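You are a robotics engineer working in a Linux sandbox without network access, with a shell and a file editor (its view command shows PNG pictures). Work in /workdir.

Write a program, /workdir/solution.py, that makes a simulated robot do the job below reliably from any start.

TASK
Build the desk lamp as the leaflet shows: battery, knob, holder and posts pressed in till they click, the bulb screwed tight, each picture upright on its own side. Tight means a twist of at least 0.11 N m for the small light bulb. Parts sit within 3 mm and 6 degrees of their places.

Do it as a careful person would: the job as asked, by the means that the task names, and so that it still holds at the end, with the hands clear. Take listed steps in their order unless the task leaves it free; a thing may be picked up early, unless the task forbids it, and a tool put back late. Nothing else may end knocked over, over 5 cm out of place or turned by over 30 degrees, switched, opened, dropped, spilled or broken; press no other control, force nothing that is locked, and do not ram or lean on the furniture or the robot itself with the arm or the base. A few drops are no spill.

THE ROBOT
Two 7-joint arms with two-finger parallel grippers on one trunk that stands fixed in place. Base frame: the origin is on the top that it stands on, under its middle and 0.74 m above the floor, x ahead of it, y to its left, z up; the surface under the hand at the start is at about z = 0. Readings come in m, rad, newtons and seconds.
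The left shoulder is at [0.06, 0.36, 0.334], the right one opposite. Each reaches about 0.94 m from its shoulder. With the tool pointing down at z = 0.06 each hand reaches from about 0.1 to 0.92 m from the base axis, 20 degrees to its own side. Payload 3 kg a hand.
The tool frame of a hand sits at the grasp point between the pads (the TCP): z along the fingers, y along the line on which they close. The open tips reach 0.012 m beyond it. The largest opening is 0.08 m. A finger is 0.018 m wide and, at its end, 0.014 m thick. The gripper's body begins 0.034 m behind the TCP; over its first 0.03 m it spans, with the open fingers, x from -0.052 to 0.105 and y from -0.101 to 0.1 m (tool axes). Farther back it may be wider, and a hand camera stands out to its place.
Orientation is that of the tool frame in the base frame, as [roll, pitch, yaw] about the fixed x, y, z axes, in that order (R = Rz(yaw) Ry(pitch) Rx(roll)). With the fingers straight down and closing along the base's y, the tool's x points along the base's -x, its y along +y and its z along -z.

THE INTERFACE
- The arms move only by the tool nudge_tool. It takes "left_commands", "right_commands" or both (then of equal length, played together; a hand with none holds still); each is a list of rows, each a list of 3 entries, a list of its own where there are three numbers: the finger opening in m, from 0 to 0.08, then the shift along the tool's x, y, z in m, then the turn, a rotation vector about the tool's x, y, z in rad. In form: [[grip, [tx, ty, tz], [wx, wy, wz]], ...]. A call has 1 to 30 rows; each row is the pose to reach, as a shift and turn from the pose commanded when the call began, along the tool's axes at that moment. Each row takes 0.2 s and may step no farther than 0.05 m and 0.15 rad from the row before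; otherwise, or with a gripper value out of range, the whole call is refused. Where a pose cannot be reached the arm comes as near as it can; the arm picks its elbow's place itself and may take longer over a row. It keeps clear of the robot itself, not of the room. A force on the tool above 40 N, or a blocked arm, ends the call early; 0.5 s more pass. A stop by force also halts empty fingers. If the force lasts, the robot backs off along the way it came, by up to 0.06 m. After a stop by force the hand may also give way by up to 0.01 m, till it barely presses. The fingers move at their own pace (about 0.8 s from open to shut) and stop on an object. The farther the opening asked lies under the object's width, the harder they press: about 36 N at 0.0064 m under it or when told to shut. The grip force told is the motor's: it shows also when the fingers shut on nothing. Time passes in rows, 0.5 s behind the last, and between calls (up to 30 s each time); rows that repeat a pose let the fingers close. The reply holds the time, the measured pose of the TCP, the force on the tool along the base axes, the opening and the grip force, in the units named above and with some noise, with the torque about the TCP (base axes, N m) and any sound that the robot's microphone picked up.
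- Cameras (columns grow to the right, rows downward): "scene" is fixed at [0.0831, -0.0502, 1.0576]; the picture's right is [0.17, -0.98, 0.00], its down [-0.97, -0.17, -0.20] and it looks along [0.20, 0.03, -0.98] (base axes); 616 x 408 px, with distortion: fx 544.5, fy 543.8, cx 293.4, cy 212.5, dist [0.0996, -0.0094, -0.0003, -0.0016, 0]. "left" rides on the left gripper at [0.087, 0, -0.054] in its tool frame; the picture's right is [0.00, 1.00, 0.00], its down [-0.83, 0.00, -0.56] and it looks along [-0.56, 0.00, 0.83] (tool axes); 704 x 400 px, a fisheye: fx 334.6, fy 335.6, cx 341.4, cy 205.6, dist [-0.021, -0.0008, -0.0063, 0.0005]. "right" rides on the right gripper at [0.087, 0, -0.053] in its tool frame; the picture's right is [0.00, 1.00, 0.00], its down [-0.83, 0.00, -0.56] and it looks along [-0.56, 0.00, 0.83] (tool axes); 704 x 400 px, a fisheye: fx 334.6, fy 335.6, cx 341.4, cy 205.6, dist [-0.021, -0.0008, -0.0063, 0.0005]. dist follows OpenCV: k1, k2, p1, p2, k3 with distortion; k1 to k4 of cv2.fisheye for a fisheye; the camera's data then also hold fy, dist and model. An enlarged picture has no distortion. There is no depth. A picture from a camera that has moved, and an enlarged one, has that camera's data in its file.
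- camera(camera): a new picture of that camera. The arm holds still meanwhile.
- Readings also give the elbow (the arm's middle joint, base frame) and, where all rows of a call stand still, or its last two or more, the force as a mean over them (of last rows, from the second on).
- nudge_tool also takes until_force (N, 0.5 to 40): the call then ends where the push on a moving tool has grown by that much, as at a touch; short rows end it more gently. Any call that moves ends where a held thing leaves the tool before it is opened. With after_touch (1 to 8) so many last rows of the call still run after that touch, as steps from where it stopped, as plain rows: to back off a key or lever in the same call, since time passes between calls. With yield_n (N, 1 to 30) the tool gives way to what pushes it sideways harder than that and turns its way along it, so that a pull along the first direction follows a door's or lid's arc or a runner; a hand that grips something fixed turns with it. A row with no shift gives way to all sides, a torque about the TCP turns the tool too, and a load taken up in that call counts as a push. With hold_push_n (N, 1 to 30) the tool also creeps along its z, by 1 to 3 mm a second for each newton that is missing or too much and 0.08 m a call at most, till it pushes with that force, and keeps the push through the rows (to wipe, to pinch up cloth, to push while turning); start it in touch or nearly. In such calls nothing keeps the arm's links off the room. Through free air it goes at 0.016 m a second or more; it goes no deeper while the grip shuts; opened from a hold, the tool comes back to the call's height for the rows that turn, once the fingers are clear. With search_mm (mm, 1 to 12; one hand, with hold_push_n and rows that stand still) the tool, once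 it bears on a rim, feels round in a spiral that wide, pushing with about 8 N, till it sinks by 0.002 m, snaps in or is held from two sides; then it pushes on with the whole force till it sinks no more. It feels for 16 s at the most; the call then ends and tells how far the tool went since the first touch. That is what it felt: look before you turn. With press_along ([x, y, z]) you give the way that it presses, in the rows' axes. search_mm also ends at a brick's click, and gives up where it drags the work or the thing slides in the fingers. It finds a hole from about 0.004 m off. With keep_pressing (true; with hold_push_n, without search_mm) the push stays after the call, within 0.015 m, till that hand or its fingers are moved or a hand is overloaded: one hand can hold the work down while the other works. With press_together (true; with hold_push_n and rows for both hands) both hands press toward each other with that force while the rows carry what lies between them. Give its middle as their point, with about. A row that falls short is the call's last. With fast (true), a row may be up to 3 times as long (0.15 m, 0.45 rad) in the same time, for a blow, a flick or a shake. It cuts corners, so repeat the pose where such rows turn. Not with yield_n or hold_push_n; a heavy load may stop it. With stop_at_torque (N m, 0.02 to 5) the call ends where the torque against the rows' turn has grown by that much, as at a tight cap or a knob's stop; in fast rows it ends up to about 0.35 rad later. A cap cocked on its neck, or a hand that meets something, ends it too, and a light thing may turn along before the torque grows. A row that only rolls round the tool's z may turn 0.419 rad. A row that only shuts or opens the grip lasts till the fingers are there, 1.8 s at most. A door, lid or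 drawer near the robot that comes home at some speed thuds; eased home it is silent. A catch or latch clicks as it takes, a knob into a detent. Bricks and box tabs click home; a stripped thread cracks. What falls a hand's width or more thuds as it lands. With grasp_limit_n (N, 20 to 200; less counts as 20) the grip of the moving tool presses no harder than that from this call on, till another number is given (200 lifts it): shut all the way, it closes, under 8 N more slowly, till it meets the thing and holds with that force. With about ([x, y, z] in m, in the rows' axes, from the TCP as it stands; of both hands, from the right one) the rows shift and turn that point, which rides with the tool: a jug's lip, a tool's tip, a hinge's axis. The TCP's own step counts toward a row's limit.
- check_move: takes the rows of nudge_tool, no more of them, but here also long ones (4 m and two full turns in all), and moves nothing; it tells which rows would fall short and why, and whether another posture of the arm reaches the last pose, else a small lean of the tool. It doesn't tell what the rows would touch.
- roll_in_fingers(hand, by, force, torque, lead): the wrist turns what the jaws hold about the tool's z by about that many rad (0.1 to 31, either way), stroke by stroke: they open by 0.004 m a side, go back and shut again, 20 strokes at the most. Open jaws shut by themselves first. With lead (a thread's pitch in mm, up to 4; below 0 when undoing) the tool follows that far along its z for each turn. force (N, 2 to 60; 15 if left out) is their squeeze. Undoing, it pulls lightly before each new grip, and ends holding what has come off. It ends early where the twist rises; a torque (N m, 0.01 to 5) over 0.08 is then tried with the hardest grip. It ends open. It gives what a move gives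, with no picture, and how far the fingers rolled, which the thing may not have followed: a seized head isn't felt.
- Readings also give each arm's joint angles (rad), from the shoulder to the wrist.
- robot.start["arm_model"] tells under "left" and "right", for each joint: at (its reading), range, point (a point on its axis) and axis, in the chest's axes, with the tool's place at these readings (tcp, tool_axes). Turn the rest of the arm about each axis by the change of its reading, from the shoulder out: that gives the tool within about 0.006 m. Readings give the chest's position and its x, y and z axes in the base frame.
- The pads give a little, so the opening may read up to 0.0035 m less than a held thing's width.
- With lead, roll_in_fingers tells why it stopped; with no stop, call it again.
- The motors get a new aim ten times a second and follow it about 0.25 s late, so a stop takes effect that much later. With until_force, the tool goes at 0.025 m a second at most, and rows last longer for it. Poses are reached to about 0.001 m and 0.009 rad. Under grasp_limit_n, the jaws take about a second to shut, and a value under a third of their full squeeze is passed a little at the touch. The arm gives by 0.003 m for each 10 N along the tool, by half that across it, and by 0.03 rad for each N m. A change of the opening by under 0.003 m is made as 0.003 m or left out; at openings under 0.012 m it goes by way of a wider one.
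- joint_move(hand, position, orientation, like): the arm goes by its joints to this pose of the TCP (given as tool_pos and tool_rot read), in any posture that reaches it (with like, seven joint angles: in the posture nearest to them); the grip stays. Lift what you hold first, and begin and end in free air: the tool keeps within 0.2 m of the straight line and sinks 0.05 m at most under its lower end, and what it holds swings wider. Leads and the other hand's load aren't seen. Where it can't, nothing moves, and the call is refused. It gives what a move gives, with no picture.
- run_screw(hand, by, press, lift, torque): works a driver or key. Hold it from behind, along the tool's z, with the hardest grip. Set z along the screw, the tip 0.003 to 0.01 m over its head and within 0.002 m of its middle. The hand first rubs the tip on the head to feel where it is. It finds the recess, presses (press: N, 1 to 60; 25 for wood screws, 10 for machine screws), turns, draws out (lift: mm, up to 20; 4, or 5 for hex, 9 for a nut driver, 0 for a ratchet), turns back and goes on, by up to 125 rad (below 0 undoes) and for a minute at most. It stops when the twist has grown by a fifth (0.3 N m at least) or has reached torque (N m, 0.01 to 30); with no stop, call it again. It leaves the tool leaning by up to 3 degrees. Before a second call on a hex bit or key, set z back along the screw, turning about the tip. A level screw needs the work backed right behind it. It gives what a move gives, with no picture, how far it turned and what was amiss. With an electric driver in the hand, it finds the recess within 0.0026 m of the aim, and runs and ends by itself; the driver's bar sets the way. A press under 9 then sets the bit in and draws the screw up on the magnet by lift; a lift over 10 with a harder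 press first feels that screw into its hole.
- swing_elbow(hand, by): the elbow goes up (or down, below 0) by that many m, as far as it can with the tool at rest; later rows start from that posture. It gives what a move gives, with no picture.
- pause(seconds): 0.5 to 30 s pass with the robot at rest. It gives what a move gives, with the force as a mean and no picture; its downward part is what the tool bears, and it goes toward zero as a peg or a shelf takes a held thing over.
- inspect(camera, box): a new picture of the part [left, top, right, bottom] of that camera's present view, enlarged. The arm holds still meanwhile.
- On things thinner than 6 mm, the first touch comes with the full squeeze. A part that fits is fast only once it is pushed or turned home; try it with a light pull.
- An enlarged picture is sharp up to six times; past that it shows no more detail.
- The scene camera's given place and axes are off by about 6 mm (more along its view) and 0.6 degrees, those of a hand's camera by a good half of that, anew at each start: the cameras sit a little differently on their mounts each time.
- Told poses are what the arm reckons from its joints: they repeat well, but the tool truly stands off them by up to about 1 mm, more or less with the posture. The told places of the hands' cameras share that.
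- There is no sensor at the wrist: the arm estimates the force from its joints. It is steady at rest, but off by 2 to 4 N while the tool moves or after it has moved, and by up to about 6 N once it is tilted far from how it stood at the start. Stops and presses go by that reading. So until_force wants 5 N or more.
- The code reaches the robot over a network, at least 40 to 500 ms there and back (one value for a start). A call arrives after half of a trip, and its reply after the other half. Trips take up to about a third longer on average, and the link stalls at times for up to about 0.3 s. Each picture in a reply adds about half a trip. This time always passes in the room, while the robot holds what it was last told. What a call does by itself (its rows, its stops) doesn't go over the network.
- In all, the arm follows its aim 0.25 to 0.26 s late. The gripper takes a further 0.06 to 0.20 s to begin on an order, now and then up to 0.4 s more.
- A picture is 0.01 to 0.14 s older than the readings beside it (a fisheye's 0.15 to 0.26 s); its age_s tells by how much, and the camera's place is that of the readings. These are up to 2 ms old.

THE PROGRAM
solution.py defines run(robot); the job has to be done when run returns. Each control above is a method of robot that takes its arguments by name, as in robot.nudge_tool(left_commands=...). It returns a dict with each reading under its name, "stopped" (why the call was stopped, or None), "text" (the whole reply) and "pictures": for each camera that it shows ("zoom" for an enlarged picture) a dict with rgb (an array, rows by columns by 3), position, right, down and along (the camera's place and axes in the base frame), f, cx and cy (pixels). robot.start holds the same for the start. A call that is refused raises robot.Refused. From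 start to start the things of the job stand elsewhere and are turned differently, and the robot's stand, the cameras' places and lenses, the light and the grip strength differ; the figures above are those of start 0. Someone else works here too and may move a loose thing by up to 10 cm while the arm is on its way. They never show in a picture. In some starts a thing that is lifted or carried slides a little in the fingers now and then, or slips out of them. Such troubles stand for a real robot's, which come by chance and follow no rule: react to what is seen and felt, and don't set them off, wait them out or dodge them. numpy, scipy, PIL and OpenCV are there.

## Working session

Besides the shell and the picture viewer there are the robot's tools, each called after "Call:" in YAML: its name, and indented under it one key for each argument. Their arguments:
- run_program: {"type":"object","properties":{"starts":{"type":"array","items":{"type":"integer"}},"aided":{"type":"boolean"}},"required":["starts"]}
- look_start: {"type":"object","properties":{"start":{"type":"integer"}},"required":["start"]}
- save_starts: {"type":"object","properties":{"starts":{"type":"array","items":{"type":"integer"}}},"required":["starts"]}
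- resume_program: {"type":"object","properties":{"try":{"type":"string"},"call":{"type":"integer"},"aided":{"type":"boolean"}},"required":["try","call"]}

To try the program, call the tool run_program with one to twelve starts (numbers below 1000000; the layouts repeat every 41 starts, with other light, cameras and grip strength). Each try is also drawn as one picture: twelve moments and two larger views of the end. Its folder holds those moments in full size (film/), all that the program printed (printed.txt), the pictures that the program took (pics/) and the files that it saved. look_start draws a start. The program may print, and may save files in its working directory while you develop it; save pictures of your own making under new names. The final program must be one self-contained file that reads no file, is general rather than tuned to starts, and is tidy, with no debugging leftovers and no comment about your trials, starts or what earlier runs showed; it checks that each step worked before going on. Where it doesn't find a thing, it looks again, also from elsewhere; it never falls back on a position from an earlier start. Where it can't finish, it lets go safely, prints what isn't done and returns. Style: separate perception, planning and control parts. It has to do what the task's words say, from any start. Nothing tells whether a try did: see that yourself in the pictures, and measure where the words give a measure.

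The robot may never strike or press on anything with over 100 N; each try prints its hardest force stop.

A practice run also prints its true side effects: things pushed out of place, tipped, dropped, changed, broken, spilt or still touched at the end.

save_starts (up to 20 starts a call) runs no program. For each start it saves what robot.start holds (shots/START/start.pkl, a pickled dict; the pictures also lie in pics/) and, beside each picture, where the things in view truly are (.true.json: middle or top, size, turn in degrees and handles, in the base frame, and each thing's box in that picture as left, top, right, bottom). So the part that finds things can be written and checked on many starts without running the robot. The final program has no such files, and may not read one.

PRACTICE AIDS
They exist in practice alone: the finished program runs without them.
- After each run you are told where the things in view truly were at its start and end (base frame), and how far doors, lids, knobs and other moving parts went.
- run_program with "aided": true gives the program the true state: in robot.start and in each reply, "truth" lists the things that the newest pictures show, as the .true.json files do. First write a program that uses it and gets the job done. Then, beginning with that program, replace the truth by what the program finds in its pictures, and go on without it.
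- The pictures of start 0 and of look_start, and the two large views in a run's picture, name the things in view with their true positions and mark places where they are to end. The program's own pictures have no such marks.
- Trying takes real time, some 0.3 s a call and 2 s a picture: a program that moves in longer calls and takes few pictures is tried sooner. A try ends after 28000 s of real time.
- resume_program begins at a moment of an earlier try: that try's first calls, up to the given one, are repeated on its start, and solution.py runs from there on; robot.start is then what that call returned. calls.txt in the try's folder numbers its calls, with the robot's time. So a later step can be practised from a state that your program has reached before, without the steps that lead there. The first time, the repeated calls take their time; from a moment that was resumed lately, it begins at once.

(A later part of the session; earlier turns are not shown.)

```bash
cd /workdir/dev && cat p5_plan.py
```

```text
# ======================================================================================
# Planning: the robot's body, the room it has, postures and routes
# ======================================================================================

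def spheres(first, last, radius, count):
    """A row of spheres (x, y, z, radius) from one point to another, given in mm."""
    return np.c_[np.linspace(first, last, count), np.full(count, radius)] * MM


def finger_spheres(opening):
    one = np.vstack([spheres((x, y, 7), (x, y, -6), 5, 3) for x in (-4.2, 4.2) for y in (5, 9)]
                    + [spheres((x, 15, -14), (x, 21, -33), 7, 4) for x in (-4, 4)])
    one[:, 1] += opening / 2
    return np.vstack([one, one * (1, -1, 1, 1)])


PALM_SPHERES = np.vstack(
    [spheres((x, -91, -47), (x, 91, -47), 14, 15) for x in (-7, 7)]
    + [spheres((0, -83, z), (0, 83, z), 24, 9) for z in (-62, -84)]
    + [spheres((-41, y, -60), (-41, y, -79), 14, 3) for y in (-6, 6)]
    + [spheres((88, y, -55), (95, y, -62), 21, 2) for y in (-3, 3)]
    + [spheres((30, 0, -94), (72, 0, -71), 10, 5), spheres((0, -76, -122), (0, 76, -122), 30, 7),
       spheres((0, 0, -135), (0, 0, -240), 50, 5)])


def hand_spheres(opening):
    return np.vstack([finger_spheres(opening), PALM_SPHERES])


def thing_spheres(thing):
    """Spheres that fill a thing's bulk."""
    parts = []
    for corners in thing.shape.bulk:
        low, high = corners.min(0), corners.max(0)
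        radius = (high - low).min() / 2
        grid = [np.linspace(a + radius, b - radius, 1 + math.ceil((b - a - 2 * radius) / max(radius, 0.012) - 1e-6))
                for a, b in zip(low, high)]
        centres = apply(thing.pose, np.stack(np.meshgrid(*grid), -1).reshape(-1, 3))
        parts.append(np.c_[centres, np.full(len(centres), 1.2 * radius)])
    return np.vstack(parts)


def carry(poses, balls):
    """Spheres given in a frame, for each of that frame's poses: n x spheres x 4."""
    centres = balls[:, :3] @ poses[:, :3, :3].transpose(0, 2, 1) + poses[:, None, :3, 3]
    return np.concatenate([centres, np.broadcast_to(balls[:, 3:], centres.shape[:2] + (1,))], 2)


def room_to_boxes(balls, boxes, enough=0.05):
    """For each set of spheres the least distance to the boxes (pose, corners), up to `enough`."""
    flat = balls.reshape(-1, 4)
    low, high = flat[:, :3] - flat[:, 3:] - enough, flat[:, :3] + flat[:, 3:] + enough
    room = np.full(len(flat), enough)
    for pose, corners in boxes:
        placed = apply(pose, corners)
        near = np.flatnonzero(low[:, 2] < placed[:, 2].max())
        near = near[((low[near] < placed.max(0)) & (high[near] > placed.min(0))).all(1)]
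        local = apply(inv(pose), flat[near, :3])
        beyond = np.maximum(corners.min(0) - local, local - corners.max(0))
        distance = np.linalg.norm(np.maximum(beyond, 0), axis=1) + np.minimum(beyond.max(1), 0)
        room[near] = np.minimum(room[near], distance - flat[near, 3])
    return room.reshape(balls.shape[:2]).min(1)


def room_between(a, b):
    """For each pair of sets of spheres (or one set against many) the least distance."""
    square = ((a[..., :3] ** 2).sum(-1)[..., None] + (b[..., :3] ** 2).sum(-1)[..., None, :]
              - 2 * a[..., :3] @ np.swapaxes(b[..., :3], -1, -2))
    return (np.sqrt(np.maximum(square, 0)) - a[..., 3:] - b[..., None, :, 3]).min((-1, -2))


class Chain:
    """Kinematics and bulk of one arm, from the model that the robot tells."""

    ELBOW_ROLLS = (0.0, 0.5, -0.5, 1.0, -1.0)
    JOINT_MARGIN = 0.07

    def __init__(self, start, hand):
        model = start["arm_model"][hand]
        chest = np.array(start["chest position"])
        self.at = np.array(model["at"])
        self.low, self.high = np.array(model["range"]).T
        self.points = np.array(model["point"]) + chest
        self.axes = unit(np.array(model["axis"]))
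        self.tool = shift(*(np.array(model["tcp"]) + chest))
        self.tool[:3, :3] = Rotation.from_matrix(np.array(model["tool_axes"]).T).as_matrix()
        self.cross = np.cross(np.eye(3), self.axes[:, None, :])
        self.shoulder = self.points[0]
        self.link_of, self.balls = self._link_spheres()

    def _link_spheres(self):
        point, axis = self.points, self.axes
        inward = -np.sign(self.shoulder[1]) * axis[5]
        upper = unit(point[2] - point[1])
        fore = axis[4] * np.sign(axis[4] @ (point[4] - point[3]))
        knee = point[4] - fore * (fore @ (point[4] - point[3]))
        rows = [(0, point[1] - 0.065 * axis[1], point[1] + 0.065 * axis[1], 0.07, 3),
                (1, point[1] + 0.08 * upper, point[2] - 0.05 * upper, 0.072, 3),
                (2, point[3] - 0.055 * axis[3], point[3] + 0.055 * axis[3], 0.074, 3),
                (3, knee + 0.04 * fore, knee + 0.19 * fore, 0.074, 3),
                (4, point[4] - 0.17 * fore + 0.045 * inward, point[4] + 0.085 * inward, 0.06, 4),
                (4, point[4] - 0.005 * inward, point[4] + 0.03 * inward, 0.066, 2)]
        return (np.concatenate([np.full(count, link) for link, _, _, _, count in rows]),
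                np.vstack([np.c_[np.linspace(a, b, count), np.full(count, r)] for _, a, b, r, count in rows]))

    def links(self, q):
        """How each of the seven links is displaced at the postures q (n x 7): n x 7 x 4 x 4."""
        angle = (np.atleast_2d(q) - self.at)[..., None, None]
        rot = np.eye(3) + np.sin(angle) * self.cross + (1 - np.cos(angle)) * (self.cross @ self.cross)
        out = np.zeros(angle.shape[:2] + (4, 4))
        out[..., :3, :3] = rot
        out[..., :3, 3] = self.points - (rot @ self.points[..., None])[..., 0]
        out[..., 3, 3] = 1
        for j in range(1, 7):
            out[:, j] = out[:, j - 1] @ out[:, j]
        return out

    def tool_at(self, q):
        return self.links(q)[:, 6] @ self.tool

    def spheres_at(self, q):
        links = self.links(q)[:, self.link_of]
        centres = (links[..., :3, :3] @ self.balls[:, :3, None])[..., 0] + links[..., :3, 3]
        return np.concatenate([centres, np.broadcast_to(self.balls[:, 3:], centres.shape[:2] + (1,))], 2)

    def solve(self, goals, seeds):
        """Postures for the tool poses, from the seeds and with their third joints kept; and which are valid."""
        q = np.array(np.broadcast_to(seeds, (len(goals), 7)))
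        low, high = self.low + self.JOINT_MARGIN, self.high - self.JOINT_MARGIN
        todo = np.arange(len(q))
        for _ in range(25):
            links = self.links(q[todo])
            tool = links[:, 6] @ self.tool
            rot = Rotation.from_matrix(goals[todo, :3, :3] @ tool[:, :3, :3].transpose(0, 2, 1)).as_rotvec()
            miss = np.c_[goals[todo, :3, 3] - tool[:, :3, 3], 0.3 * rot]
            axes = (links[..., :3, :3] @ self.axes[..., None])[..., 0]
            points = (links[..., :3, :3] @ self.points[..., None])[..., 0] + links[..., :3, 3]
            jac = np.concatenate([np.cross(axes, tool[:, None, :3, 3] - points), 0.3 * axes], 2)
            jac[:, 2] = 0
            step = (jac @ np.linalg.solve(jac.transpose(0, 2, 1) @ jac + 1e-4 * np.eye(6), miss[..., None]))[..., 0]
            q[todo] += step * np.minimum(1, 0.5 / (np.abs(step).max(1, keepdims=True) + 1e-9))
            q[:, :6] = np.clip(q[:, :6], low[:6], high[:6])
            todo = todo[np.linalg.norm(miss, axis=1) > 3e-4]
            if not len(todo):
                break
        valid = np.ones(len(q), bool)
        valid[todo] = False
        return q, valid

    def follow(self, paths, roll):
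        """Postures along short tool paths (n x k x 4 x 4) with the given third joint; and which are valid."""
        away = paths[:, 0, :3, 3] - 0.2 * paths[:, 0, :3, 2] - self.shoulder
        q = np.tile([0.0, -0.1, roll, 2.3, 0.0, 0.95, 0.0], (len(paths), 1))
        q[:, 0] = self.axes[0, 2] * np.arctan2(away[:, 1], away[:, 0]) - 0.8 * roll
        twist = self.tool_at(q)[:, :3, :3].transpose(0, 2, 1) @ paths[:, 0, :3, :3]
        q[:, 6] = (self.axes[6] @ self.tool[:3, 2]) * np.arctan2(twist[:, 1, 0] - twist[:, 0, 1],
                                                                 twist[:, 0, 0] + twist[:, 1, 1])
        postures, valid = np.zeros(paths.shape[:2] + (7,)), np.ones(len(paths), bool)
        middle = (self.low[6] + self.high[6]) / 2
        for k in range(paths.shape[1]):
            if valid.any():
                q[valid], valid[valid] = self.solve(paths[valid, k], q[valid])
            if k == 0:
                q[:, 6] = middle + (q[:, 6] - middle + math.pi) % (2 * math.pi) - math.pi
            postures[:, k] = q
        valid &= (np.abs(postures[..., 6] - middle) < self.high[6] - middle - 2 * self.JOINT_MARGIN).all(1)
        return postures, valid & (np.abs(np.diff(postures, axis=1)).max((1, 2), initial=0) < 0.9)

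    def roll_to(self, q, angle):
        """The turn about the tool's z that brings the wrist to an angle from the middle of its range."""
        return angle - (self.axes[6] @ self.tool[:3, 2]) * (q[6] - (self.low[6] + self.high[6]) / 2)

    def strain(self, q):
        """How awkward postures are: near the joints' ends, or with the elbow or wrist rolled."""
        to_end = np.minimum(q - self.low, self.high - q)
        return np.maximum(0, 1 - to_end / 0.4).sum(-1) + 0.5 * np.abs(q[..., 2]) + 0.15 * np.abs(q[..., 4])


class World:
    """Where things are believed to be, by name, and the bounds of the work top.

    `carriers` tells, for a part that sits in the stand, the rack or the base, which of them it moves with;
    `astray` names the things that have to be looked for again."""

    # An arm's foot, with some of the distance that the robot keeps from it.
    ARM_FOOT = [box((-160, 80), 130, (0, 300)), box((-160, 70), 160, (0, 170)), box((-160, 72), 190, (0, 25))]

    def __init__(self, shoulders):
        self.things, self.carriers, self.astray = {}, {}, set()
        self.right_wall, self.back_wall = -0.52, 0.75
        self.mounts = [box(100, 100, (0, 90)), box((-100, 84), 62, (88, 125)), box((-100, 28), 50, (0, 900)),
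                       box((-250, 60), 260, (780, 1000))]
        self.mounts += [b + (x / MM, y / MM, 0) for x, y, _ in shoulders for b in self.ARM_FOOT]

    def put(self, name, thing, carrier=None):
        self.things[name], self.carriers[name] = thing, carrier

    def take(self, name):
        self.things.pop(name, None)
        self.carriers.pop(name, None)

    def riders(self, name):
        return [rider for rider, carrier in self.carriers.items() if carrier == name]

    def move(self, name, pose):
        motion = pose @ inv(self.things[name].pose)
        for each in (name, *self.riders(name)):
            self.things[each] = Thing(self.things[each].shape, motion @ self.things[each].pose)

    def whole(self, name):
        """A thing with all that rides on it; between panels it is too dark to make anything out."""
        riders = [Thing(SHADE, self.things[name].pose) if each in PANELS else self.things[each] for each in self.riders(name)]
        return joined(self.things[name], *riders)

    def others(self, *names):
        return [thing for name, thing in self.things.items() if name not in names]

    def walls(self):
        return [(np.eye(4), box(4, (self.right_wall - 1, self.right_wall), 4)),
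                (np.eye(4), box((self.back_wall, self.back_wall + 1), 4, 4))]

    def is_open(self, point):
        """Whether a point lies over the table and outside all that is fixed."""
        fixed = self.boxes([name for name in self.things if name != "leaflet"])
        return room_to_boxes(np.r_[point, 0.0][None, None], fixed)[0] > 0

    def boxes(self, skip=()):
        return (self.walls() + [(np.eye(4), b * MM) for b in self.mounts]
                + [(thing.pose, b) for thing in self.others(*skip) for b in thing.shape.bulk])


@dataclass
class Route:
    """Straight up by `rise`, by the joints through the postures `stops`, then straight down by `fall`."""
    rise: float
    stops: list
    fall: float


def joint_span(a, b):
    """How far an arm goes between two postures; the wrist's joints count for less."""
    return np.abs((b - a) * (1, 1, 1, 1, 0.6, 0.6, 0.3)).max()


def detour(start, goal, free, lures):
    """Grows ways from both ends toward the postures `lures` till two of them meet; returns the stops, or None."""
    trees = [[start]], [[goal]]
    for lure, side in itertools.product(lures, (0, 1)):
        way = min(trees[side], key=lambda way: joint_span(way[-1], lure))
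        tip = way[-1] + (lure - way[-1]) * min(1, 0.3 / joint_span(way[-1], lure))
        if not free(way[-1], tip):
            continue
        trees[side].append([*way, tip])
        rest = min(trees[1 - side], key=lambda way: joint_span(way[-1], tip))
        if free(tip, rest[-1]):
            way, stops = [*way, tip, *rest[::-1]][::-1 if side else 1], []
            while len(way) > 1:
                way = way[next((k for k in range(len(way) - 1, 1, -1) if free(way[0], way[k])), 1):]
                stops.append(way[0])
            return stops
    return None


class Planner:
    """Judges tool poses and postures for one arm against the world and the other arm."""

    TABLE_GAP, CRUISING = 0.5 * MM, 0.185

    def __init__(self, world, chains):
        self.world, self.chains = world, chains
        self.homes = {hand: chain.follow((shift(0.33, 0.95 * chain.shoulder[1], 0.47) @ FINGERS_DOWN)[None, None], 0.0)[0][0, 0]
                      for hand, chain in chains.items()}

    def headroom(self, poses, balls):
        """How much lower than the tool poses a hand could go over the table."""
        placed = carry(poses, balls)
        return (placed[..., 2] - 1.15 * placed[..., 3]).min(1) - self.TABLE_GAP

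    def hand_room(self, poses, balls, skip=()):
        """The room round a hand at tool poses; below zero where it meets a thing or the table."""
        height = self.headroom(poses, balls)
        return np.where(height < 0, height, room_to_boxes(carry(poses, balls), self.world.boxes(skip)))

    def body(self, hand, q, balls):
        chain = self.chains[hand]
        return np.concatenate([chain.spheres_at(q), carry(chain.tool_at(q), balls)], 1)

    def arm_room(self, hand, q, other):
        """The room round an arm's links and wrist; `other` is the other arm's spheres, or None."""
        chain = self.chains[hand]
        body = self.body(hand, q, PALM_SPHERES[::2])
        links = body[:, :len(chain.balls)]
        room = np.minimum(room_to_boxes(links[:, chain.link_of >= 2], self.world.boxes()),
                          room_to_boxes(links, self.world.walls()))
        room = np.minimum(room, (links[..., 2] - links[..., 3]).min(1))
        room = np.minimum(room, room_between(body[:, len(chain.balls) - 2:], links[:, chain.link_of <= 1]))
        return room if other is None else np.minimum(room, room_between(body, other) - 0.01)

    def postures(self, hand, paths, other=None):
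        """The best postures along each short tool path, and their cost (infinite where there are none)."""
        chain = self.chains[hand]
        best, cost = np.zeros(paths.shape[:2] + (7,)), np.full(len(paths), np.inf)
        for roll in chain.ELBOW_ROLLS:
            todo = np.flatnonzero(cost > 0.5 * abs(roll) + 0.3)
            if not len(todo):
                break
            q, valid = chain.follow(paths[todo], roll)
            todo, q = todo[valid], q[valid]
            if len(todo):
                room = self.arm_room(hand, q.reshape(-1, 7), other).reshape(q.shape[:2]).min(1)
                price = np.where(room > 0.004, chain.strain(q).max(1) + np.maximum(0, 1 - room / 0.03), np.inf)
                better = price < cost[todo]
                best[todo[better]], cost[todo[better]] = q[better], price[better]
        return best, cost

    def route(self, hand, start, goal, balls, other):
        """A free way between two postures that passes high over the table, or None."""
        chain = self.chains[hand]

        def height(q):
            placed = carry(chain.tool_at(q), balls)
            return (placed[..., 2] - placed[..., 3]).min(1)

        def room(q):
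            placed = carry(chain.tool_at(q), balls)
            around = np.minimum(room_to_boxes(placed, self.world.boxes()), room_between(placed, other))
            return np.minimum(around, self.arm_room(hand, q, other) + 0.008)

        def column(q, up_to):
            """How far the tool can rise straight from a posture toward a height, and its posture there."""
            rises = np.arange(0, max(up_to - height(q)[0], 0) + 0.02, 0.02)
            raised, valid = chain.solve(np.array([shift(z=rise) for rise in rises]) @ chain.tool_at(q), q)
            rooms = room(raised)
            valid &= (rooms > min(rooms[0] - 0.003, 0.012)) & (np.abs(raised[:, 6] - q[6]) < 0.3)
            last = max(int(np.argmin(np.r_[valid, False])) - 1, 0)
            return float(rises[last]), raised[last]

        def judge(*ends):
            """A test for legs of a way between two postures, which allows for the little room that those may have."""
            had, floor = room(np.array(ends)), min(height(np.array(ends)).min(), self.CRUISING) - 0.03

            def free(a, b):
                q = np.linspace(a, b, 3 + int(joint_span(a, b) / 0.025))
                wanted = np.minimum(0.02, (had - 0.002 + 0.04 * np.abs(q[:, None] - ends).max(2)).min(1))
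                return (height(q) > floor).all() and (room(q) > wanted).all()
            return free

        if np.abs(goal - start).max() < 0.15 and judge(start, goal)(start, goal):
            return Route(0.0, [goal], 0.0)
        home = self.homes[hand]
        columns = [(*column(start, up_to), *column(goal, up_to)) for up_to in self.CRUISING + np.array([0, 0.09, 0.18, -0.1])]
        for via, (rise, first, fall, last) in itertools.product(([], [home]), columns):
            if all(map(judge(first, last), [first, *via], [*via, last])):
                return Route(rise, [*via, last], fall)
        scatter = np.random.default_rng(0).normal(size=(250, 7)) * (0.6, 0.5, 0.4, 0.5, 0.6, 0.5, 1.0)
        lures = np.clip((start + goal + home) / 3 + scatter, chain.low + 0.2, chain.high - 0.2)
        for rise, first, fall, last in columns[::3]:
            if stops := detour(first, last, judge(first, last), lures):
                return Route(rise, stops, fall)
        return None
```

```bash
cd /workdir/dev && cat p6_moves.py
```

```text
# ======================================================================================
# Planning: the parts, how each may be held, and the way from where it lies to its seat
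# ======================================================================================

SIDEWAYS, UPSIDE_DOWN = (60, 75, 90, 105, 120, -60, -75, -90, -105, -120), (180, 160, -160)


@dataclass
class Grasp:
    """The tool's pose in a part's frame, the part's width between the pads, and the cost of a poor hold.

    In a `rough` grasp the part may be narrower than that, and there is no telling how it comes to sit."""
    pose: np.ndarray
    width: float
    handicap: float = 0.0
    rough: bool = False

    @property
    def opening(self):
        return min(self.width + 0.011, 0.08)

    @property
    def gape(self):
        """The opening at which the fingers leave the camera a clear view of the part."""
        return max(self.opening, 0.06)


@dataclass
class Part:
    """`seats` are equally right poses on the base; the part first meets its place `entry` above them.

    It may be let go `short` over its seat, to be pressed home with a fingertip. Once in the mouth,
    it is drawn back along its x by `draw`, so that what juts out ahead clears the rim."""
    name: str
    shape: Shape
    seats: list
    grasps: list
    entry: float
    fit: str = "loose"
    short: float = 0.0
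    draw: float = 0.0


def pinches(height, width, turns, pitches, rolls=(0,), yaw=0, back=0, handicap=0.0):
    """Grasps at a height on a part's axis: turned about it in steps, pitched, rolled and drawn back (mm, degrees)."""
    return [Grasp(shift(z=height * MM) @ turn(z=math.radians(yaw + 360 * k / turns)) @ FINGERS_DOWN
                  @ turn(y=math.radians(pitch)) @ turn(z=math.radians(roll)) @ shift(z=-back * MM), width * MM, handicap)
            for k in range(turns) for pitch in pitches for roll in rolls]


def by_top_end(width, turns):
    """Grasps on the upper end of a post or a panel: deep ones, and shallow ones for where the palm has no room."""
    return pinches(92, width, turns, (0, 15, -15)) + pinches(100, width, turns, (0, 15, -15), handicap=1.5)


def rough_grasps(thing):
    """Grasps from any side on a thing as it lies, narrow ones and wide ones, the best first."""
    shape, balls, grasps = thing.shape, thing_spheres(thing), []
    size = shape.high - shape.low
    length = size * (np.arange(3) == np.argmax(size))
    shares = (0, 0.25, -0.25, 0.4, -0.4) if size.max() > 0.07 and shape is not ROOF else (0,)
    heading = math.atan2(*(thing.pose[:3, :3] @ length)[1::-1])
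    for share, k, pitch, roll in itertools.product(shares, range(24), np.linspace(-0.9, 0.9, 7), (0, 0.35, -0.35)):
        tool = (shift(*apply(thing.pose, shape.middle + share * length)) @ turn(z=heading + k * math.pi / 12)
                @ FINGERS_DOWN @ turn(y=pitch) @ turn(x=roll))
        x, y, z, radius = carry(inv(tool)[None], balls)[0].T
        least = max(-(z - radius)[np.abs(x) < 0.05].min() - 0.024, 0.007 * (shape is ROOF))
        for back in (least, least + 0.008):
            between = (np.abs(x) < 0.008 + radius) & (z + back < 0.011 + radius)
            if (between & (z + back < 0.005 + radius)).any():
                low, high = (y - radius)[between].min(), (y + radius)[between].max()
                pose = inv(thing.pose) @ tool @ shift(0, (low + high) / 2, -back)
                handicap = 2 * abs(share) + 2 * abs(pitch) + 4 * abs(roll) + 100 * (back - least) + 20 * (high - low)
                widths = [width for width in (0.012, 0.022, 0.032, 0.042, 0.056, 0.072) if width > high - low]
                grasps += [Grasp(pose, width, handicap + 25 * (0.072 - width), True) for width in {*widths[:1], *widths[-1:]}]
    return sorted(grasps, key=lambda grasp: grasp.handicap)


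def seats(x, y, z, turns, yaw=0.0):
    return [flat_pose(x * MM, y * MM, yaw + 2 * math.pi * k / turns, z * MM) for k in range(turns)]


def panel(name, x, y):
    """A panel is seated by its top end; after a fall it may be taken by its edges, or by its faces from a side or below."""
    grasps = by_top_end(3, 2) + pinches(17, 3, 2, UPSIDE_DOWN)
    for height in (50, 30, 70):
        grasps += pinches(height, 71, 2, (90, -90), yaw=90, back=9) + pinches(height, 3, 2, (90, -90), back=22)
        grasps += pinches(height, 71, 2, SIDEWAYS, yaw=90, back=3, handicap=1.0)
    return Part(name, PANELS[name], seats(x, LAMP_AXIS_Y + y, DECK, 2, math.pi / 2 if x else 0.0), grasps, 110 * MM, "slide")


POST_NAMES = [f"post {k + 1}" for k in range(4)]
STEPS = [
    Part("battery", BATTERY, seats(CLIP_X, CONTROLS_Y, DECK, 1),
         pinches(14, 26.5, 2, (0, 10, -10, 20, -20, 30)) + pinches(17.5, 48.5, 2, (0, 12, -12, 25), yaw=90)
         + pinches(22, 26.5, 2, (0,), handicap=4.0) + pinches(7, 48.5, 2, UPSIDE_DOWN + SIDEWAYS, yaw=90, back=4)
         + pinches(8.5, 17, 2, (90,), (90, -90), back=21),
         10 * MM, "click", 3 * MM, 2.4 * MM),
    Part("knob", KNOB, seats(SHAFT_X, CONTROLS_Y, 24.5, 12),
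         pinches(14, 23.6, 12, (0, 25, -20)) + pinches(3, 23.6, 12, UPSIDE_DOWN + SIDEWAYS), 11 * MM, "click", 8 * MM),
    Part("holder", HOLDER, seats(0, LAMP_AXIS_Y, DECK, 4),
         pinches(23, 28, 24, (0,)) + pinches(0, 28, 24, UPSIDE_DOWN + SIDEWAYS) + pinches(13, 28, 24, SIDEWAYS)
         + pinches(7.5, 37, 24, (90,), (90, -90)), 11 * MM, "click", 8 * MM),
    Part("bulb", BULB, seats(0, LAMP_AXIS_Y, DECK + 10.7, 12),
         pinches(46, 35, 12, (0,)) + pinches(7, 13.4, 24, SIDEWAYS) + pinches(43.5, 35, 24, SIDEWAYS, (0, 20, -20)),
         15 * MM, "screw"),
    *[Part(name, POST, seats(x, y, DECK, 4),
           by_top_end(16, 4) + [grasp for height in (55, 30, 70) for grasp in pinches(height, 16, 4, SIDEWAYS)], 11 * MM, "click", 8 * MM)
      for name, (x, y) in zip(POST_NAMES, POST_HOLES)],
    panel("tree", 0, 40), panel("rocket", -40, 0), panel("star", 40, 0), panel("heart", 0, -40),
    Part("roof", ROOF, seats(0, LAMP_AXIS_Y, DECK + 110, 4), pinches(19.5, 18, 12, (0,)) + pinches(22.5, 18, 12, (25, -20)), 9 * MM)]


@dataclass
class Reach:
    """A way for a hand to bring a grasp to a part's pose, or to `short` over it.

    The arm goes by its joints to `posture`, where the tool stands at `before`, and then straight on."""
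    hand: str
    grasp: Grasp
    pose: np.ndarray
    before: np.ndarray
    short: float = 0.0
    posture: np.ndarray = None
    cost: float = math.inf

    @property
    def tool(self):
        return shift(z=self.short) @ self.pose @ self.grasp.pose


@dataclass
class Choice:
    """A reach to pick a part up, with the cost of the whole way to its seat and the changes of grasp on that way."""
    reach: Reach = None
    cost: float = math.inf
    changes: float = math.inf


def cheapest(options):
    return min(options, key=lambda option: option.cost, default=None)


def camera_pose(target, distance, azimuth, slant):
    """A camera that faces the target along the azimuth, slanted from straight down."""
    return shift(*target) @ turn(z=azimuth) @ turn(y=-slant) @ shift(z=distance) @ FINGERS_DOWN @ turn(z=math.pi / 2)


class Tactics:
    """Chooses grasps, seats, places to hand a part over or to lay it down, and places to look from.

    `tried` lists reaches that have failed, and `barred` those that an arm couldn't follow;
    `leeway` tells how far things may yet be pushed aside."""

    STAND_OFF, HOVER, STROKE = 0.06, 0.035, 1.9
    LENS, MIDDLE = np.array([0.087, 0.0, -0.054]), (0.36, 0.0)

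    def __init__(self, planner):
        self.planner, self.world = planner, planner.world
        self.parked = {hand: planner.body(hand, planner.homes[hand], hand_spheres(0.08))[0] for hand in HANDS}
        self.tried, self.barred, self.leeway = [], [], {"base": math.inf, "stand": 0.04, "rack": 0.04}

    def dislike(self, hand, tool):
        """The cost of reaching over to the other arm's side, and of doing again what has failed before."""
        def count(failures):
            return sum(failed.hand == hand and (np.abs(failed.tool - tool) < (0.1, 0.1, 0.1, 0.015)).all() for failed in failures)

        across = -np.sign(self.planner.chains[hand].shoulder[1]) * tool[1, 3]
        return math.inf if count(self.barred) else 10 * max(0.0, across - 0.08) + 1.5 * count(self.tried)

    def feasible(self, reaches, skip=(), alone=True):
        """Those of the reaches that are free, with their postures and costs filled in."""
        out = []
        for reach in reaches:
            reach.cost = math.inf
        for hand, width in sorted({(reach.hand, reach.grasp.width) for reach in reaches}):
            group = [reach for reach in reaches if (reach.hand, reach.grasp.width) == (hand, width)]
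            balls = np.vstack([hand_spheres(group[0].grasp.opening), finger_spheres(width)])
            paths = np.array([np.linspace(reach.before, reach.tool, 5) for reach in group])
            room = self.planner.hand_room(paths.reshape(-1, 4, 4), balls, skip).reshape(-1, 5).min(1)
            free = np.flatnonzero(room > 0.5 * MM)
            postures, costs = self.planner.postures(hand, paths[free, ::2], self.parked[OTHER[hand]] if alone else None)
            for k, posture, cost in zip(free, postures, costs):
                group[k].posture = posture[0]
                group[k].cost = cost + 1.5 * max(0.0, 1 - room[k] / 0.012) + self.dislike(hand, group[k].tool)
            out += [reach for reach in group if math.isfinite(reach.cost)]
        return sorted(out, key=lambda reach: reach.cost)

    def hidden_share(self, eye, thing):
        """How much of a thing is hidden from the eye by others."""
        points = (thing.corners + thing.middle) / 2
        return np.any([other.hides(eye, points) for other in self.world.others() if other.pose is not thing.pose], axis=0).mean()

    def lift_needed(self, tool, grasp, ground=0.0):
        """By how much the open fingers at a tool pose have to be raised to clear the ground."""
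        tips = box(0.018, grasp.opening + 0.028, (0, 0.012))
        return max(0.0, ground + 1.5 * MM - apply(tool, tips)[:, 2].min())

    def picks(self, part, pose, grasps):
        """The ways to take hold of a part that rests at a pose, the fingers drawn back where the ground is near."""
        reaches, lowest = [], apply(pose, part.shape.points)[:, 2].min()
        for grasp in grasps:
            tool = pose @ grasp.pose
            if not grasp.rough and (tool[2, 2] > -0.8 or abs(tool[2, 1]) > 0.45):
                continue
            back = self.lift_needed(tool, grasp, lowest + MM if lowest > 0.01 else 0.0) / -tool[2, 2]
            if back < min(0.014 if grasp.rough else 0.008, 0.011 - apply(inv(grasp.pose), part.shape.points)[:, 2].min()):
                grasp = replace(grasp, pose=grasp.pose @ shift(z=-back))
                reaches += [Reach(hand, grasp, pose, pose @ grasp.pose @ shift(z=-self.STAND_OFF)) for hand in HANDS]
        reaches = self.feasible(reaches, [part.name])
        for reach in reaches:
            reach.cost += 2.5 * lean_of(reach.tool @ FINGERS_DOWN) + reach.grasp.handicap
            reach.cost += 2 * self.hidden_share(apply(reach.before, self.LENS), Thing(part.shape, pose))
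        return sorted(reaches, key=lambda reach: reach.cost)

    def seatings(self, part, hand, grasps):
        """The ways in which a hand could seat the part by one of the grasps, or set it in to be pressed home."""
        upright = [grasp for grasp in grasps if lean_of(grasp.pose @ FINGERS_DOWN) < 0.6]
        poses = [self.world.things["base"].pose @ seat for seat in part.seats]
        reaches = self.feasible([Reach(hand, grasp, pose, shift(z=part.entry + self.HOVER) @ pose @ grasp.pose, short)
                                 for grasp in upright for pose in poses for short in {0.0, part.short}], [part.name])
        for reach in reaches:
            reach.cost += (4 if part.fit == "screw" else 1) * lean_of(reach.tool @ FINGERS_DOWN) + 3 * (reach.short > 0)
        return sorted(reaches, key=lambda reach: reach.cost)

    def backdrop(self, reach, end):
        """The tool pose nearest to a reach's start at which the camera sees a point of the load against bare table."""
        eye = apply(reach.before, self.LENS)
        rays = apply(reach.before, end + box(0.04, 0.008, 0)) - eye
        behind = np.linspace(eye + rays, eye + rays * eye[2] / -rays[:, 2:], 12).reshape(-1, 3)
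        steps = np.arange(-0.18, 0.19, 0.03)
        shifts = np.array([shift(x, y) for x in steps for y in steps])
        bare = room_to_boxes(carry(shifts, np.c_[behind, np.full(len(behind), 0.012)]), self.world.boxes()) > 0
        raised = reach.before @ inv(reach.grasp.pose)
        options = self.feasible([Reach(reach.hand, reach.grasp, by @ raised, reach.before) for by in shifts[bare]])
        best = min(options, key=lambda option: option.cost + 30 * gap(option.tool, reach.before)[0], default=None)
        return best.tool if best else reach.before

    def stroke(self, hand, joints, axis, opening):
        """The best free arc through which a hand can turn about its own axis.

        Returns the angle at which it begins, counted from the tool pose `axis`, its length,
        and whether the hand has to rise over something to get there."""
        middle, step = self.planner.chains[hand].roll_to(joints, 0.0), 0.05
        angles = np.arange(np.clip(middle - 1.6, -3.0, 0), np.clip(middle + 1.4, 0.01, 3.0), step)
        room = self.planner.hand_room(axis @ np.array([turn(z=a) for a in angles]), hand_spheres(opening), ["bulb"])
        free = room >= min(0.004, room[np.argmin(np.abs(angles))])
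        arcs = [(angles[a], angles[b - 1]) for a, b in np.flatnonzero(np.diff(np.r_[False, free, False])).reshape(-1, 2)]
        first, last = max(arcs, key=lambda arc: min(arc[1] - arc[0], self.STROKE) + 0.5 * (arc[0] - step < 0 < arc[1] + step))
        length = float(np.clip(last - first, 0.1, self.STROKE))
        return max(first, min(middle - length / 2, last - length)), length, not first - step < 0 < last + step

    def clearance(self, one, other):
        """The least room between two hands on one part, as each of them comes to its grasp, shuts, opens and leaves."""
        shut, swept = [], []
        for grasp in (one, other):
            path = np.array([grasp.pose @ shift(z=-back) for back in np.linspace(0, self.STAND_OFF, 6)])
            shut.append(carry(path[:1], hand_spheres(grasp.width))[0])
            swept.append(np.vstack([*carry(path, finger_spheres(grasp.opening)), *carry(path[-1:], finger_spheres(grasp.gape))]))
        return min(room_between(shut[0], np.vstack([shut[1], swept[1]])), room_between(shut[1], swept[0]))

    def partners(self, held, grasps):
        """Those grasps that the other hand can come to while the part is held by `held`, with the room at its palm."""
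        giver = carry(held.pose[None], hand_spheres(held.opening))[0]
        rooms = [(grasp, room_between(carry(grasp.pose[None], PALM_SPHERES), giver)[0]) for grasp in grasps]
        return [(grasp, room) for grasp, room in rooms if room > 0.005 and self.clearance(held, grasp) > 3 * MM]

    def final_grasps(self, part):
        """For each hand, the part's grasps by which it could seat it."""
        return {hand: list({id(r.grasp): r.grasp for r in self.seatings(part, hand, part.grasps)}.values()) for hand in HANDS}

    def pick(self, part, pose, finals):
        """The best way to pick a part up, going by what it takes from there to its seat."""
        best = Choice()
        for reach in self.picks(part, pose, part.grasps) if any(finals.values()) else []:
            if best.cost < reach.cost:
                break
            if seating := cheapest(self.seatings(part, reach.hand, [reach.grasp])):
                choice = Choice(reach, reach.cost + seating.cost, 0)
            elif partners := self.partners(reach.grasp, finals[OTHER[reach.hand]]):
                choice = Choice(reach, reach.cost + 4 - 30 * min(max(room for _, room in partners), 0.025), 1)
            else:
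                choice = Choice(reach, reach.cost + 8, 2) if self.world.carriers.get(part.name) is None else best
            best = cheapest([best, choice])
        return best

    def snatch(self, part):
        """A good way to get a loose part out of where it lies by a rough grasp, or None."""
        thing = self.world.things[part.name]
        grasps = rough_grasps(thing)
        return next(filter(None, (cheapest(self.picks(part, thing.pose, grasps[k:k + 400])) for k in range(0, len(grasps), 400))), None)

    def pulls(self, part):
        """Free shifts along the table that give a loose part more room, the best first: those after which it can be picked."""
        thing, merits = self.world.things[part.name], []
        balls, boxes = thing_spheres(thing), self.world.boxes([part.name])
        for pull in [turn(z=k * math.pi / 6)[:3, 0] * distance for k in range(12) for distance in (0.03, 0.06, 0.1)]:
            room = room_to_boxes(carry(np.linspace(np.eye(4), shift(*pull), 9), balls), boxes, 0.06)
            inward = np.linalg.norm(thing.middle[:2] - self.MIDDLE) - np.linalg.norm((thing.middle + pull)[:2] - self.MIDDLE)
            if room.min() > min(room[0] - 0.002, 0.002):
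                pickable = bool(self.picks(part, shift(*pull) @ thing.pose, part.grasps))
                merits.append((pickable + room[-1] - room[0] + 0.5 * inward - 0.1 * np.linalg.norm(pull), pull))
        return [pull for merit, pull in sorted(merits, key=lambda pair: -pair[0]) if merit > 0.005]

    def dragging(self, part):
        """How shut fingers can draw a low part to a better place: the reach that bears on it and the shift; or None."""
        thing = self.world.things[part.name]
        balls = thing_spheres(thing)
        offside = np.linalg.norm(balls[:, :2] - thing.middle[:2], axis=1) + 2 * balls[:, 2]
        grasps = [Grasp(inv(thing.pose) @ shift(x, y, z + radius + 0.012 + 0.004 * abs(pitch)) @ turn(z=k * math.pi / 4)
                        @ FINGERS_DOWN @ turn(y=pitch), 0.0, 20 * offside[n] + abs(pitch))
                  for n in np.argsort(offside)[:40:max(len(balls) // 24, 1)] for x, y, z, radius in [balls[n]]
                  for k in range(8) for pitch in (0, 0.45, -0.45)]
        starts = self.feasible([Reach(hand, grasp, thing.pose, shift(z=0.06) @ thing.pose @ grasp.pose)
                                for hand in HANDS for grasp in grasps], [part.name])
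        starts = sorted(starts, key=lambda start: start.cost + start.grasp.handicap)[:100]
        for pull in self.pulls(part) if starts and thing.corners[:, 2].max() < 0.06 else []:
            ends = [Reach(start.hand, start.grasp, shift(*pull) @ thing.pose, start.tool) for start in starts]
            self.feasible(ends, [part.name])
            if start := next((start for start, end in zip(starts, ends) if math.isfinite(end.cost)), None):
                return start, pull
        return None

    def meeting(self, part, giver, held, finals):
        """Where two hands can pass a part: the giver's reach and the taker's, or None."""
        taker = OTHER[giver]
        places = [shift(x, y, z) @ turn(z=yaw) @ turn(y=tilt) for z in (0.17, 0.23, 0.3) for x in (0.3, 0.38, 0.46)
                  for y in (-0.06, 0.06) for yaw in (0, 0.5, -0.5) for tilt in (0, -0.4)]
        partners = self.partners(held, finals[taker])
        for grasp, _ in sorted(partners, key=lambda p: -min(p[1], 0.025) - 0.02 * abs(p[0].pose[:3, 1] @ held.pose[:3, 1]))[:3]:
            along = {giver: held.pose[:3, 2], taker: grasp.pose[:3, 2]}
            across = unit(along["right"] - along["left"])
            ahead = unit(np.cross(across, 1e-3 * held.pose[:3, 0] - along["right"] - along["left"]))
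            frame = shift(*grasp.pose[:3, 3])
            frame[:3, :3] = np.c_[ahead, across, np.cross(ahead, across)]
            pairs = [[Reach(hand, g, place @ inv(frame), place @ inv(frame) @ g.pose @ shift(z=-self.STAND_OFF))
                      for hand, g in ((giver, held), (taker, grasp))] for place in places]
            self.feasible([reach for pair in pairs for reach in pair], [part.name], alone=False)
            for give, take in sorted(pairs, key=lambda pair: pair[0].cost + pair[1].cost + 5 * pair[1].tool[2, 3]):
                if math.isfinite(give.cost + take.cost) and self._apart(give, take) and self._load_room(part, give) > 0.025:
                    return give, take
        return None

    def _load_room(self, part, reach):
        """The least room round a held part on the straight stretch of a reach."""
        poses = np.linspace(reach.before, reach.tool, 4) @ inv(reach.grasp.pose)
        return room_to_boxes(carry(poses, thing_spheres(Thing(part.shape, np.eye(4)))), self.world.boxes([part.name])).min()

    def _apart(self, *reaches):
        """Whether two arms keep their links off each other at the ends of their reaches."""
        bodies, links = [], []
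        for reach in reaches:
            chain = self.planner.chains[reach.hand]
            q = chain.solve(reach.tool[None], reach.posture)[0]
            bodies.append(self.planner.body(reach.hand, q, PALM_SPHERES))
            links.append(chain.spheres_at(q))
        return min(room_between(links[0], bodies[1])[0], room_between(links[1], bodies[0])[0]) > 0.03

    def laying(self, part, hand, held, poses):
        """The ways to lay the held part down at one of the poses, or to let it go just over it."""
        over = shift(z=self.HOVER + 0.7 * part.shape.radius)
        reaches = [Reach(hand, held, pose, over @ pose @ held.pose, self.lift_needed(pose @ held.pose, held)) for pose in poses]
        return self.feasible([reach for reach in reaches if reach.short < 0.008], [part.name])

    def free_spots(self, part):
        """Places on the table with room for the part, the best first."""
        spots = np.array([(x, y, 0.012, 0.0) for x in np.arange(0.16, 0.58, 0.03) for y in np.arange(-0.3, 0.36, 0.03)])
        room = room_to_boxes(spots[:, None], self.world.boxes([part.name]), 0.2) - part.shape.radius
        merit = np.minimum(room, 0.06) - 0.1 * np.linalg.norm(spots[:, :2] - self.MIDDLE, axis=1)
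        return [spots[k, :2] for k in np.argsort(-merit) if room[k] > 0.008]

    def resting_place(self, part, hand, held, finals):
        """A free place on the table from which the held part can be taken further, or None."""
        spins = np.array([turn(z=k * math.pi / 12) for k in range(24)])
        rests = (np.array(TUMBLES[part.shape])[:, None] @ spins).reshape(-1, 4, 4)
        rests = rests[np.abs((rests[:, 2, :3] @ part.shape.points.T).min(1) + rests[:, 2, 3]) < 0.3 * MM]
        steepest = rests[np.argmin((rests @ held.pose)[:, 2, 2])]
        rests = [turn(z=k * math.pi / 4) @ steepest for k in range(8) if (steepest @ held.pose)[2, 2] < -0.75]
        for spot in self.free_spots(part)[:12]:
            poses = [shift(*(spot - apply(rest, part.shape.middle)[:2])) @ rest for rest in rests]
            for reach in self.laying(part, hand, held, poses):
                if self.pick(part, reach.pose, finals).changes < 2:
                    return reach
        return None

    def last_resort(self, part, hand, held):
        """A free place on the table for the held part just as it hangs in the fingers, from which it falls least; or None."""
        hung = [turn(z=k * math.pi / 4) @ FINGERS_DOWN @ turn(y=pitch) @ inv(held.pose) for k in range(8) for pitch in (0, 0.5, -0.5)]
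        hung = [shift(*-apply(pose, part.shape.middle)[:2], -apply(pose, part.shape.points)[:, 2].min()) @ pose for pose in hung]
        for spot in self.free_spots(part)[:12]:
            if reaches := self.laying(part, hand, held, [shift(*spot) @ pose for pose in hung]):
                return min(reaches, key=lambda reach: reach.cost + 100 * apply(reach.pose, part.shape.middle)[2])
        return None

    def pushing(self, name, side, distance):
        """How open fingers can push a thing along from one of its sides: the reach to the push's start and the shift, or None."""
        thing, group = self.world.things[name], [name, *self.world.riders(name)]
        facing, (depth, breadth) = turn(z=side * math.pi / 2), np.roll(thing.shape.high[:2], side)
        way, span = (thing.pose @ facing)[:3, 0], min(0.7 * breadth, 0.07)
        sweep = np.array([shift(*way * distance * share) for share in np.linspace(0, 1.1, 6)])
        room = room_to_boxes(carry(sweep, thing_spheres(thing)), self.world.boxes(group))
        if room.min() < min(0.002, room[0] - 0.002):
            return None
        places = [shift(-depth - 0.018 - 0.01 * lean, along, 0.018) @ turn(y=-lean) for lean in (0, 0.3)
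                  for along in np.unique(np.linspace(-1, 1, 5) * min(breadth - span / 2 - 0.02, 0.035))]
        grasps = [Grasp(facing @ place @ turn(z=flip) @ FINGERS_DOWN, span) for place in places for flip in (0, math.pi)]
        starts = self.feasible([Reach(hand, grasp, thing.pose, shift(z=0.06) @ thing.pose @ grasp.pose)
                                for hand in HANDS for grasp in grasps])
        ends = [Reach(start.hand, start.grasp, shift(*way * (distance + 0.009)) @ thing.pose, start.tool) for start in starts]
        if not self.feasible(ends, group):
            return None
        return min(zip(starts, ends), key=lambda pair: pair[0].cost + pair[1].cost)[0], way * distance

    def shove(self, part):
        """The best push that makes room to pick and fit the part: what to push, the reach and the shift; or None."""
        world, options = self.world, []
        for name, side, distance in itertools.product(self.leeway, range(4), (0.02, 0.035, 0.05, 0.075, 0.1)):
            if distance < self.leeway[name] and (push := self.pushing(name, side, distance)):
                before = world.things[name].pose
                world.move(name, shift(*push[1]) @ before)
                gain = self.pick(part, world.things[part.name].pose, self.final_grasps(part))
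                options.append((gain.cost + 0.3 * push[0].cost + 10 * distance, name, *push))
                world.move(name, before)
        cost, *best = min(options, key=lambda option: option[0], default=(math.inf,))
        return best if math.isfinite(cost) else None

    def vantages(self, hand, cameras, mount, balls, other=None):
        """Those camera poses that the hand can take up, as (cost, camera pose, posture)."""
        tools, other = np.array(cameras) @ inv(mount), self.parked[OTHER[hand]] if other is None else other
        free = np.flatnonzero((self.planner.hand_room(tools, balls) > 0.03) & (room_between(carry(tools, balls), other) > 0.05))
        postures, costs = self.planner.postures(hand, tools[free, None], other)
        return [(cost, cameras[k], q[0]) for k, q, cost in zip(free, postures, costs) if math.isfinite(cost)]
```

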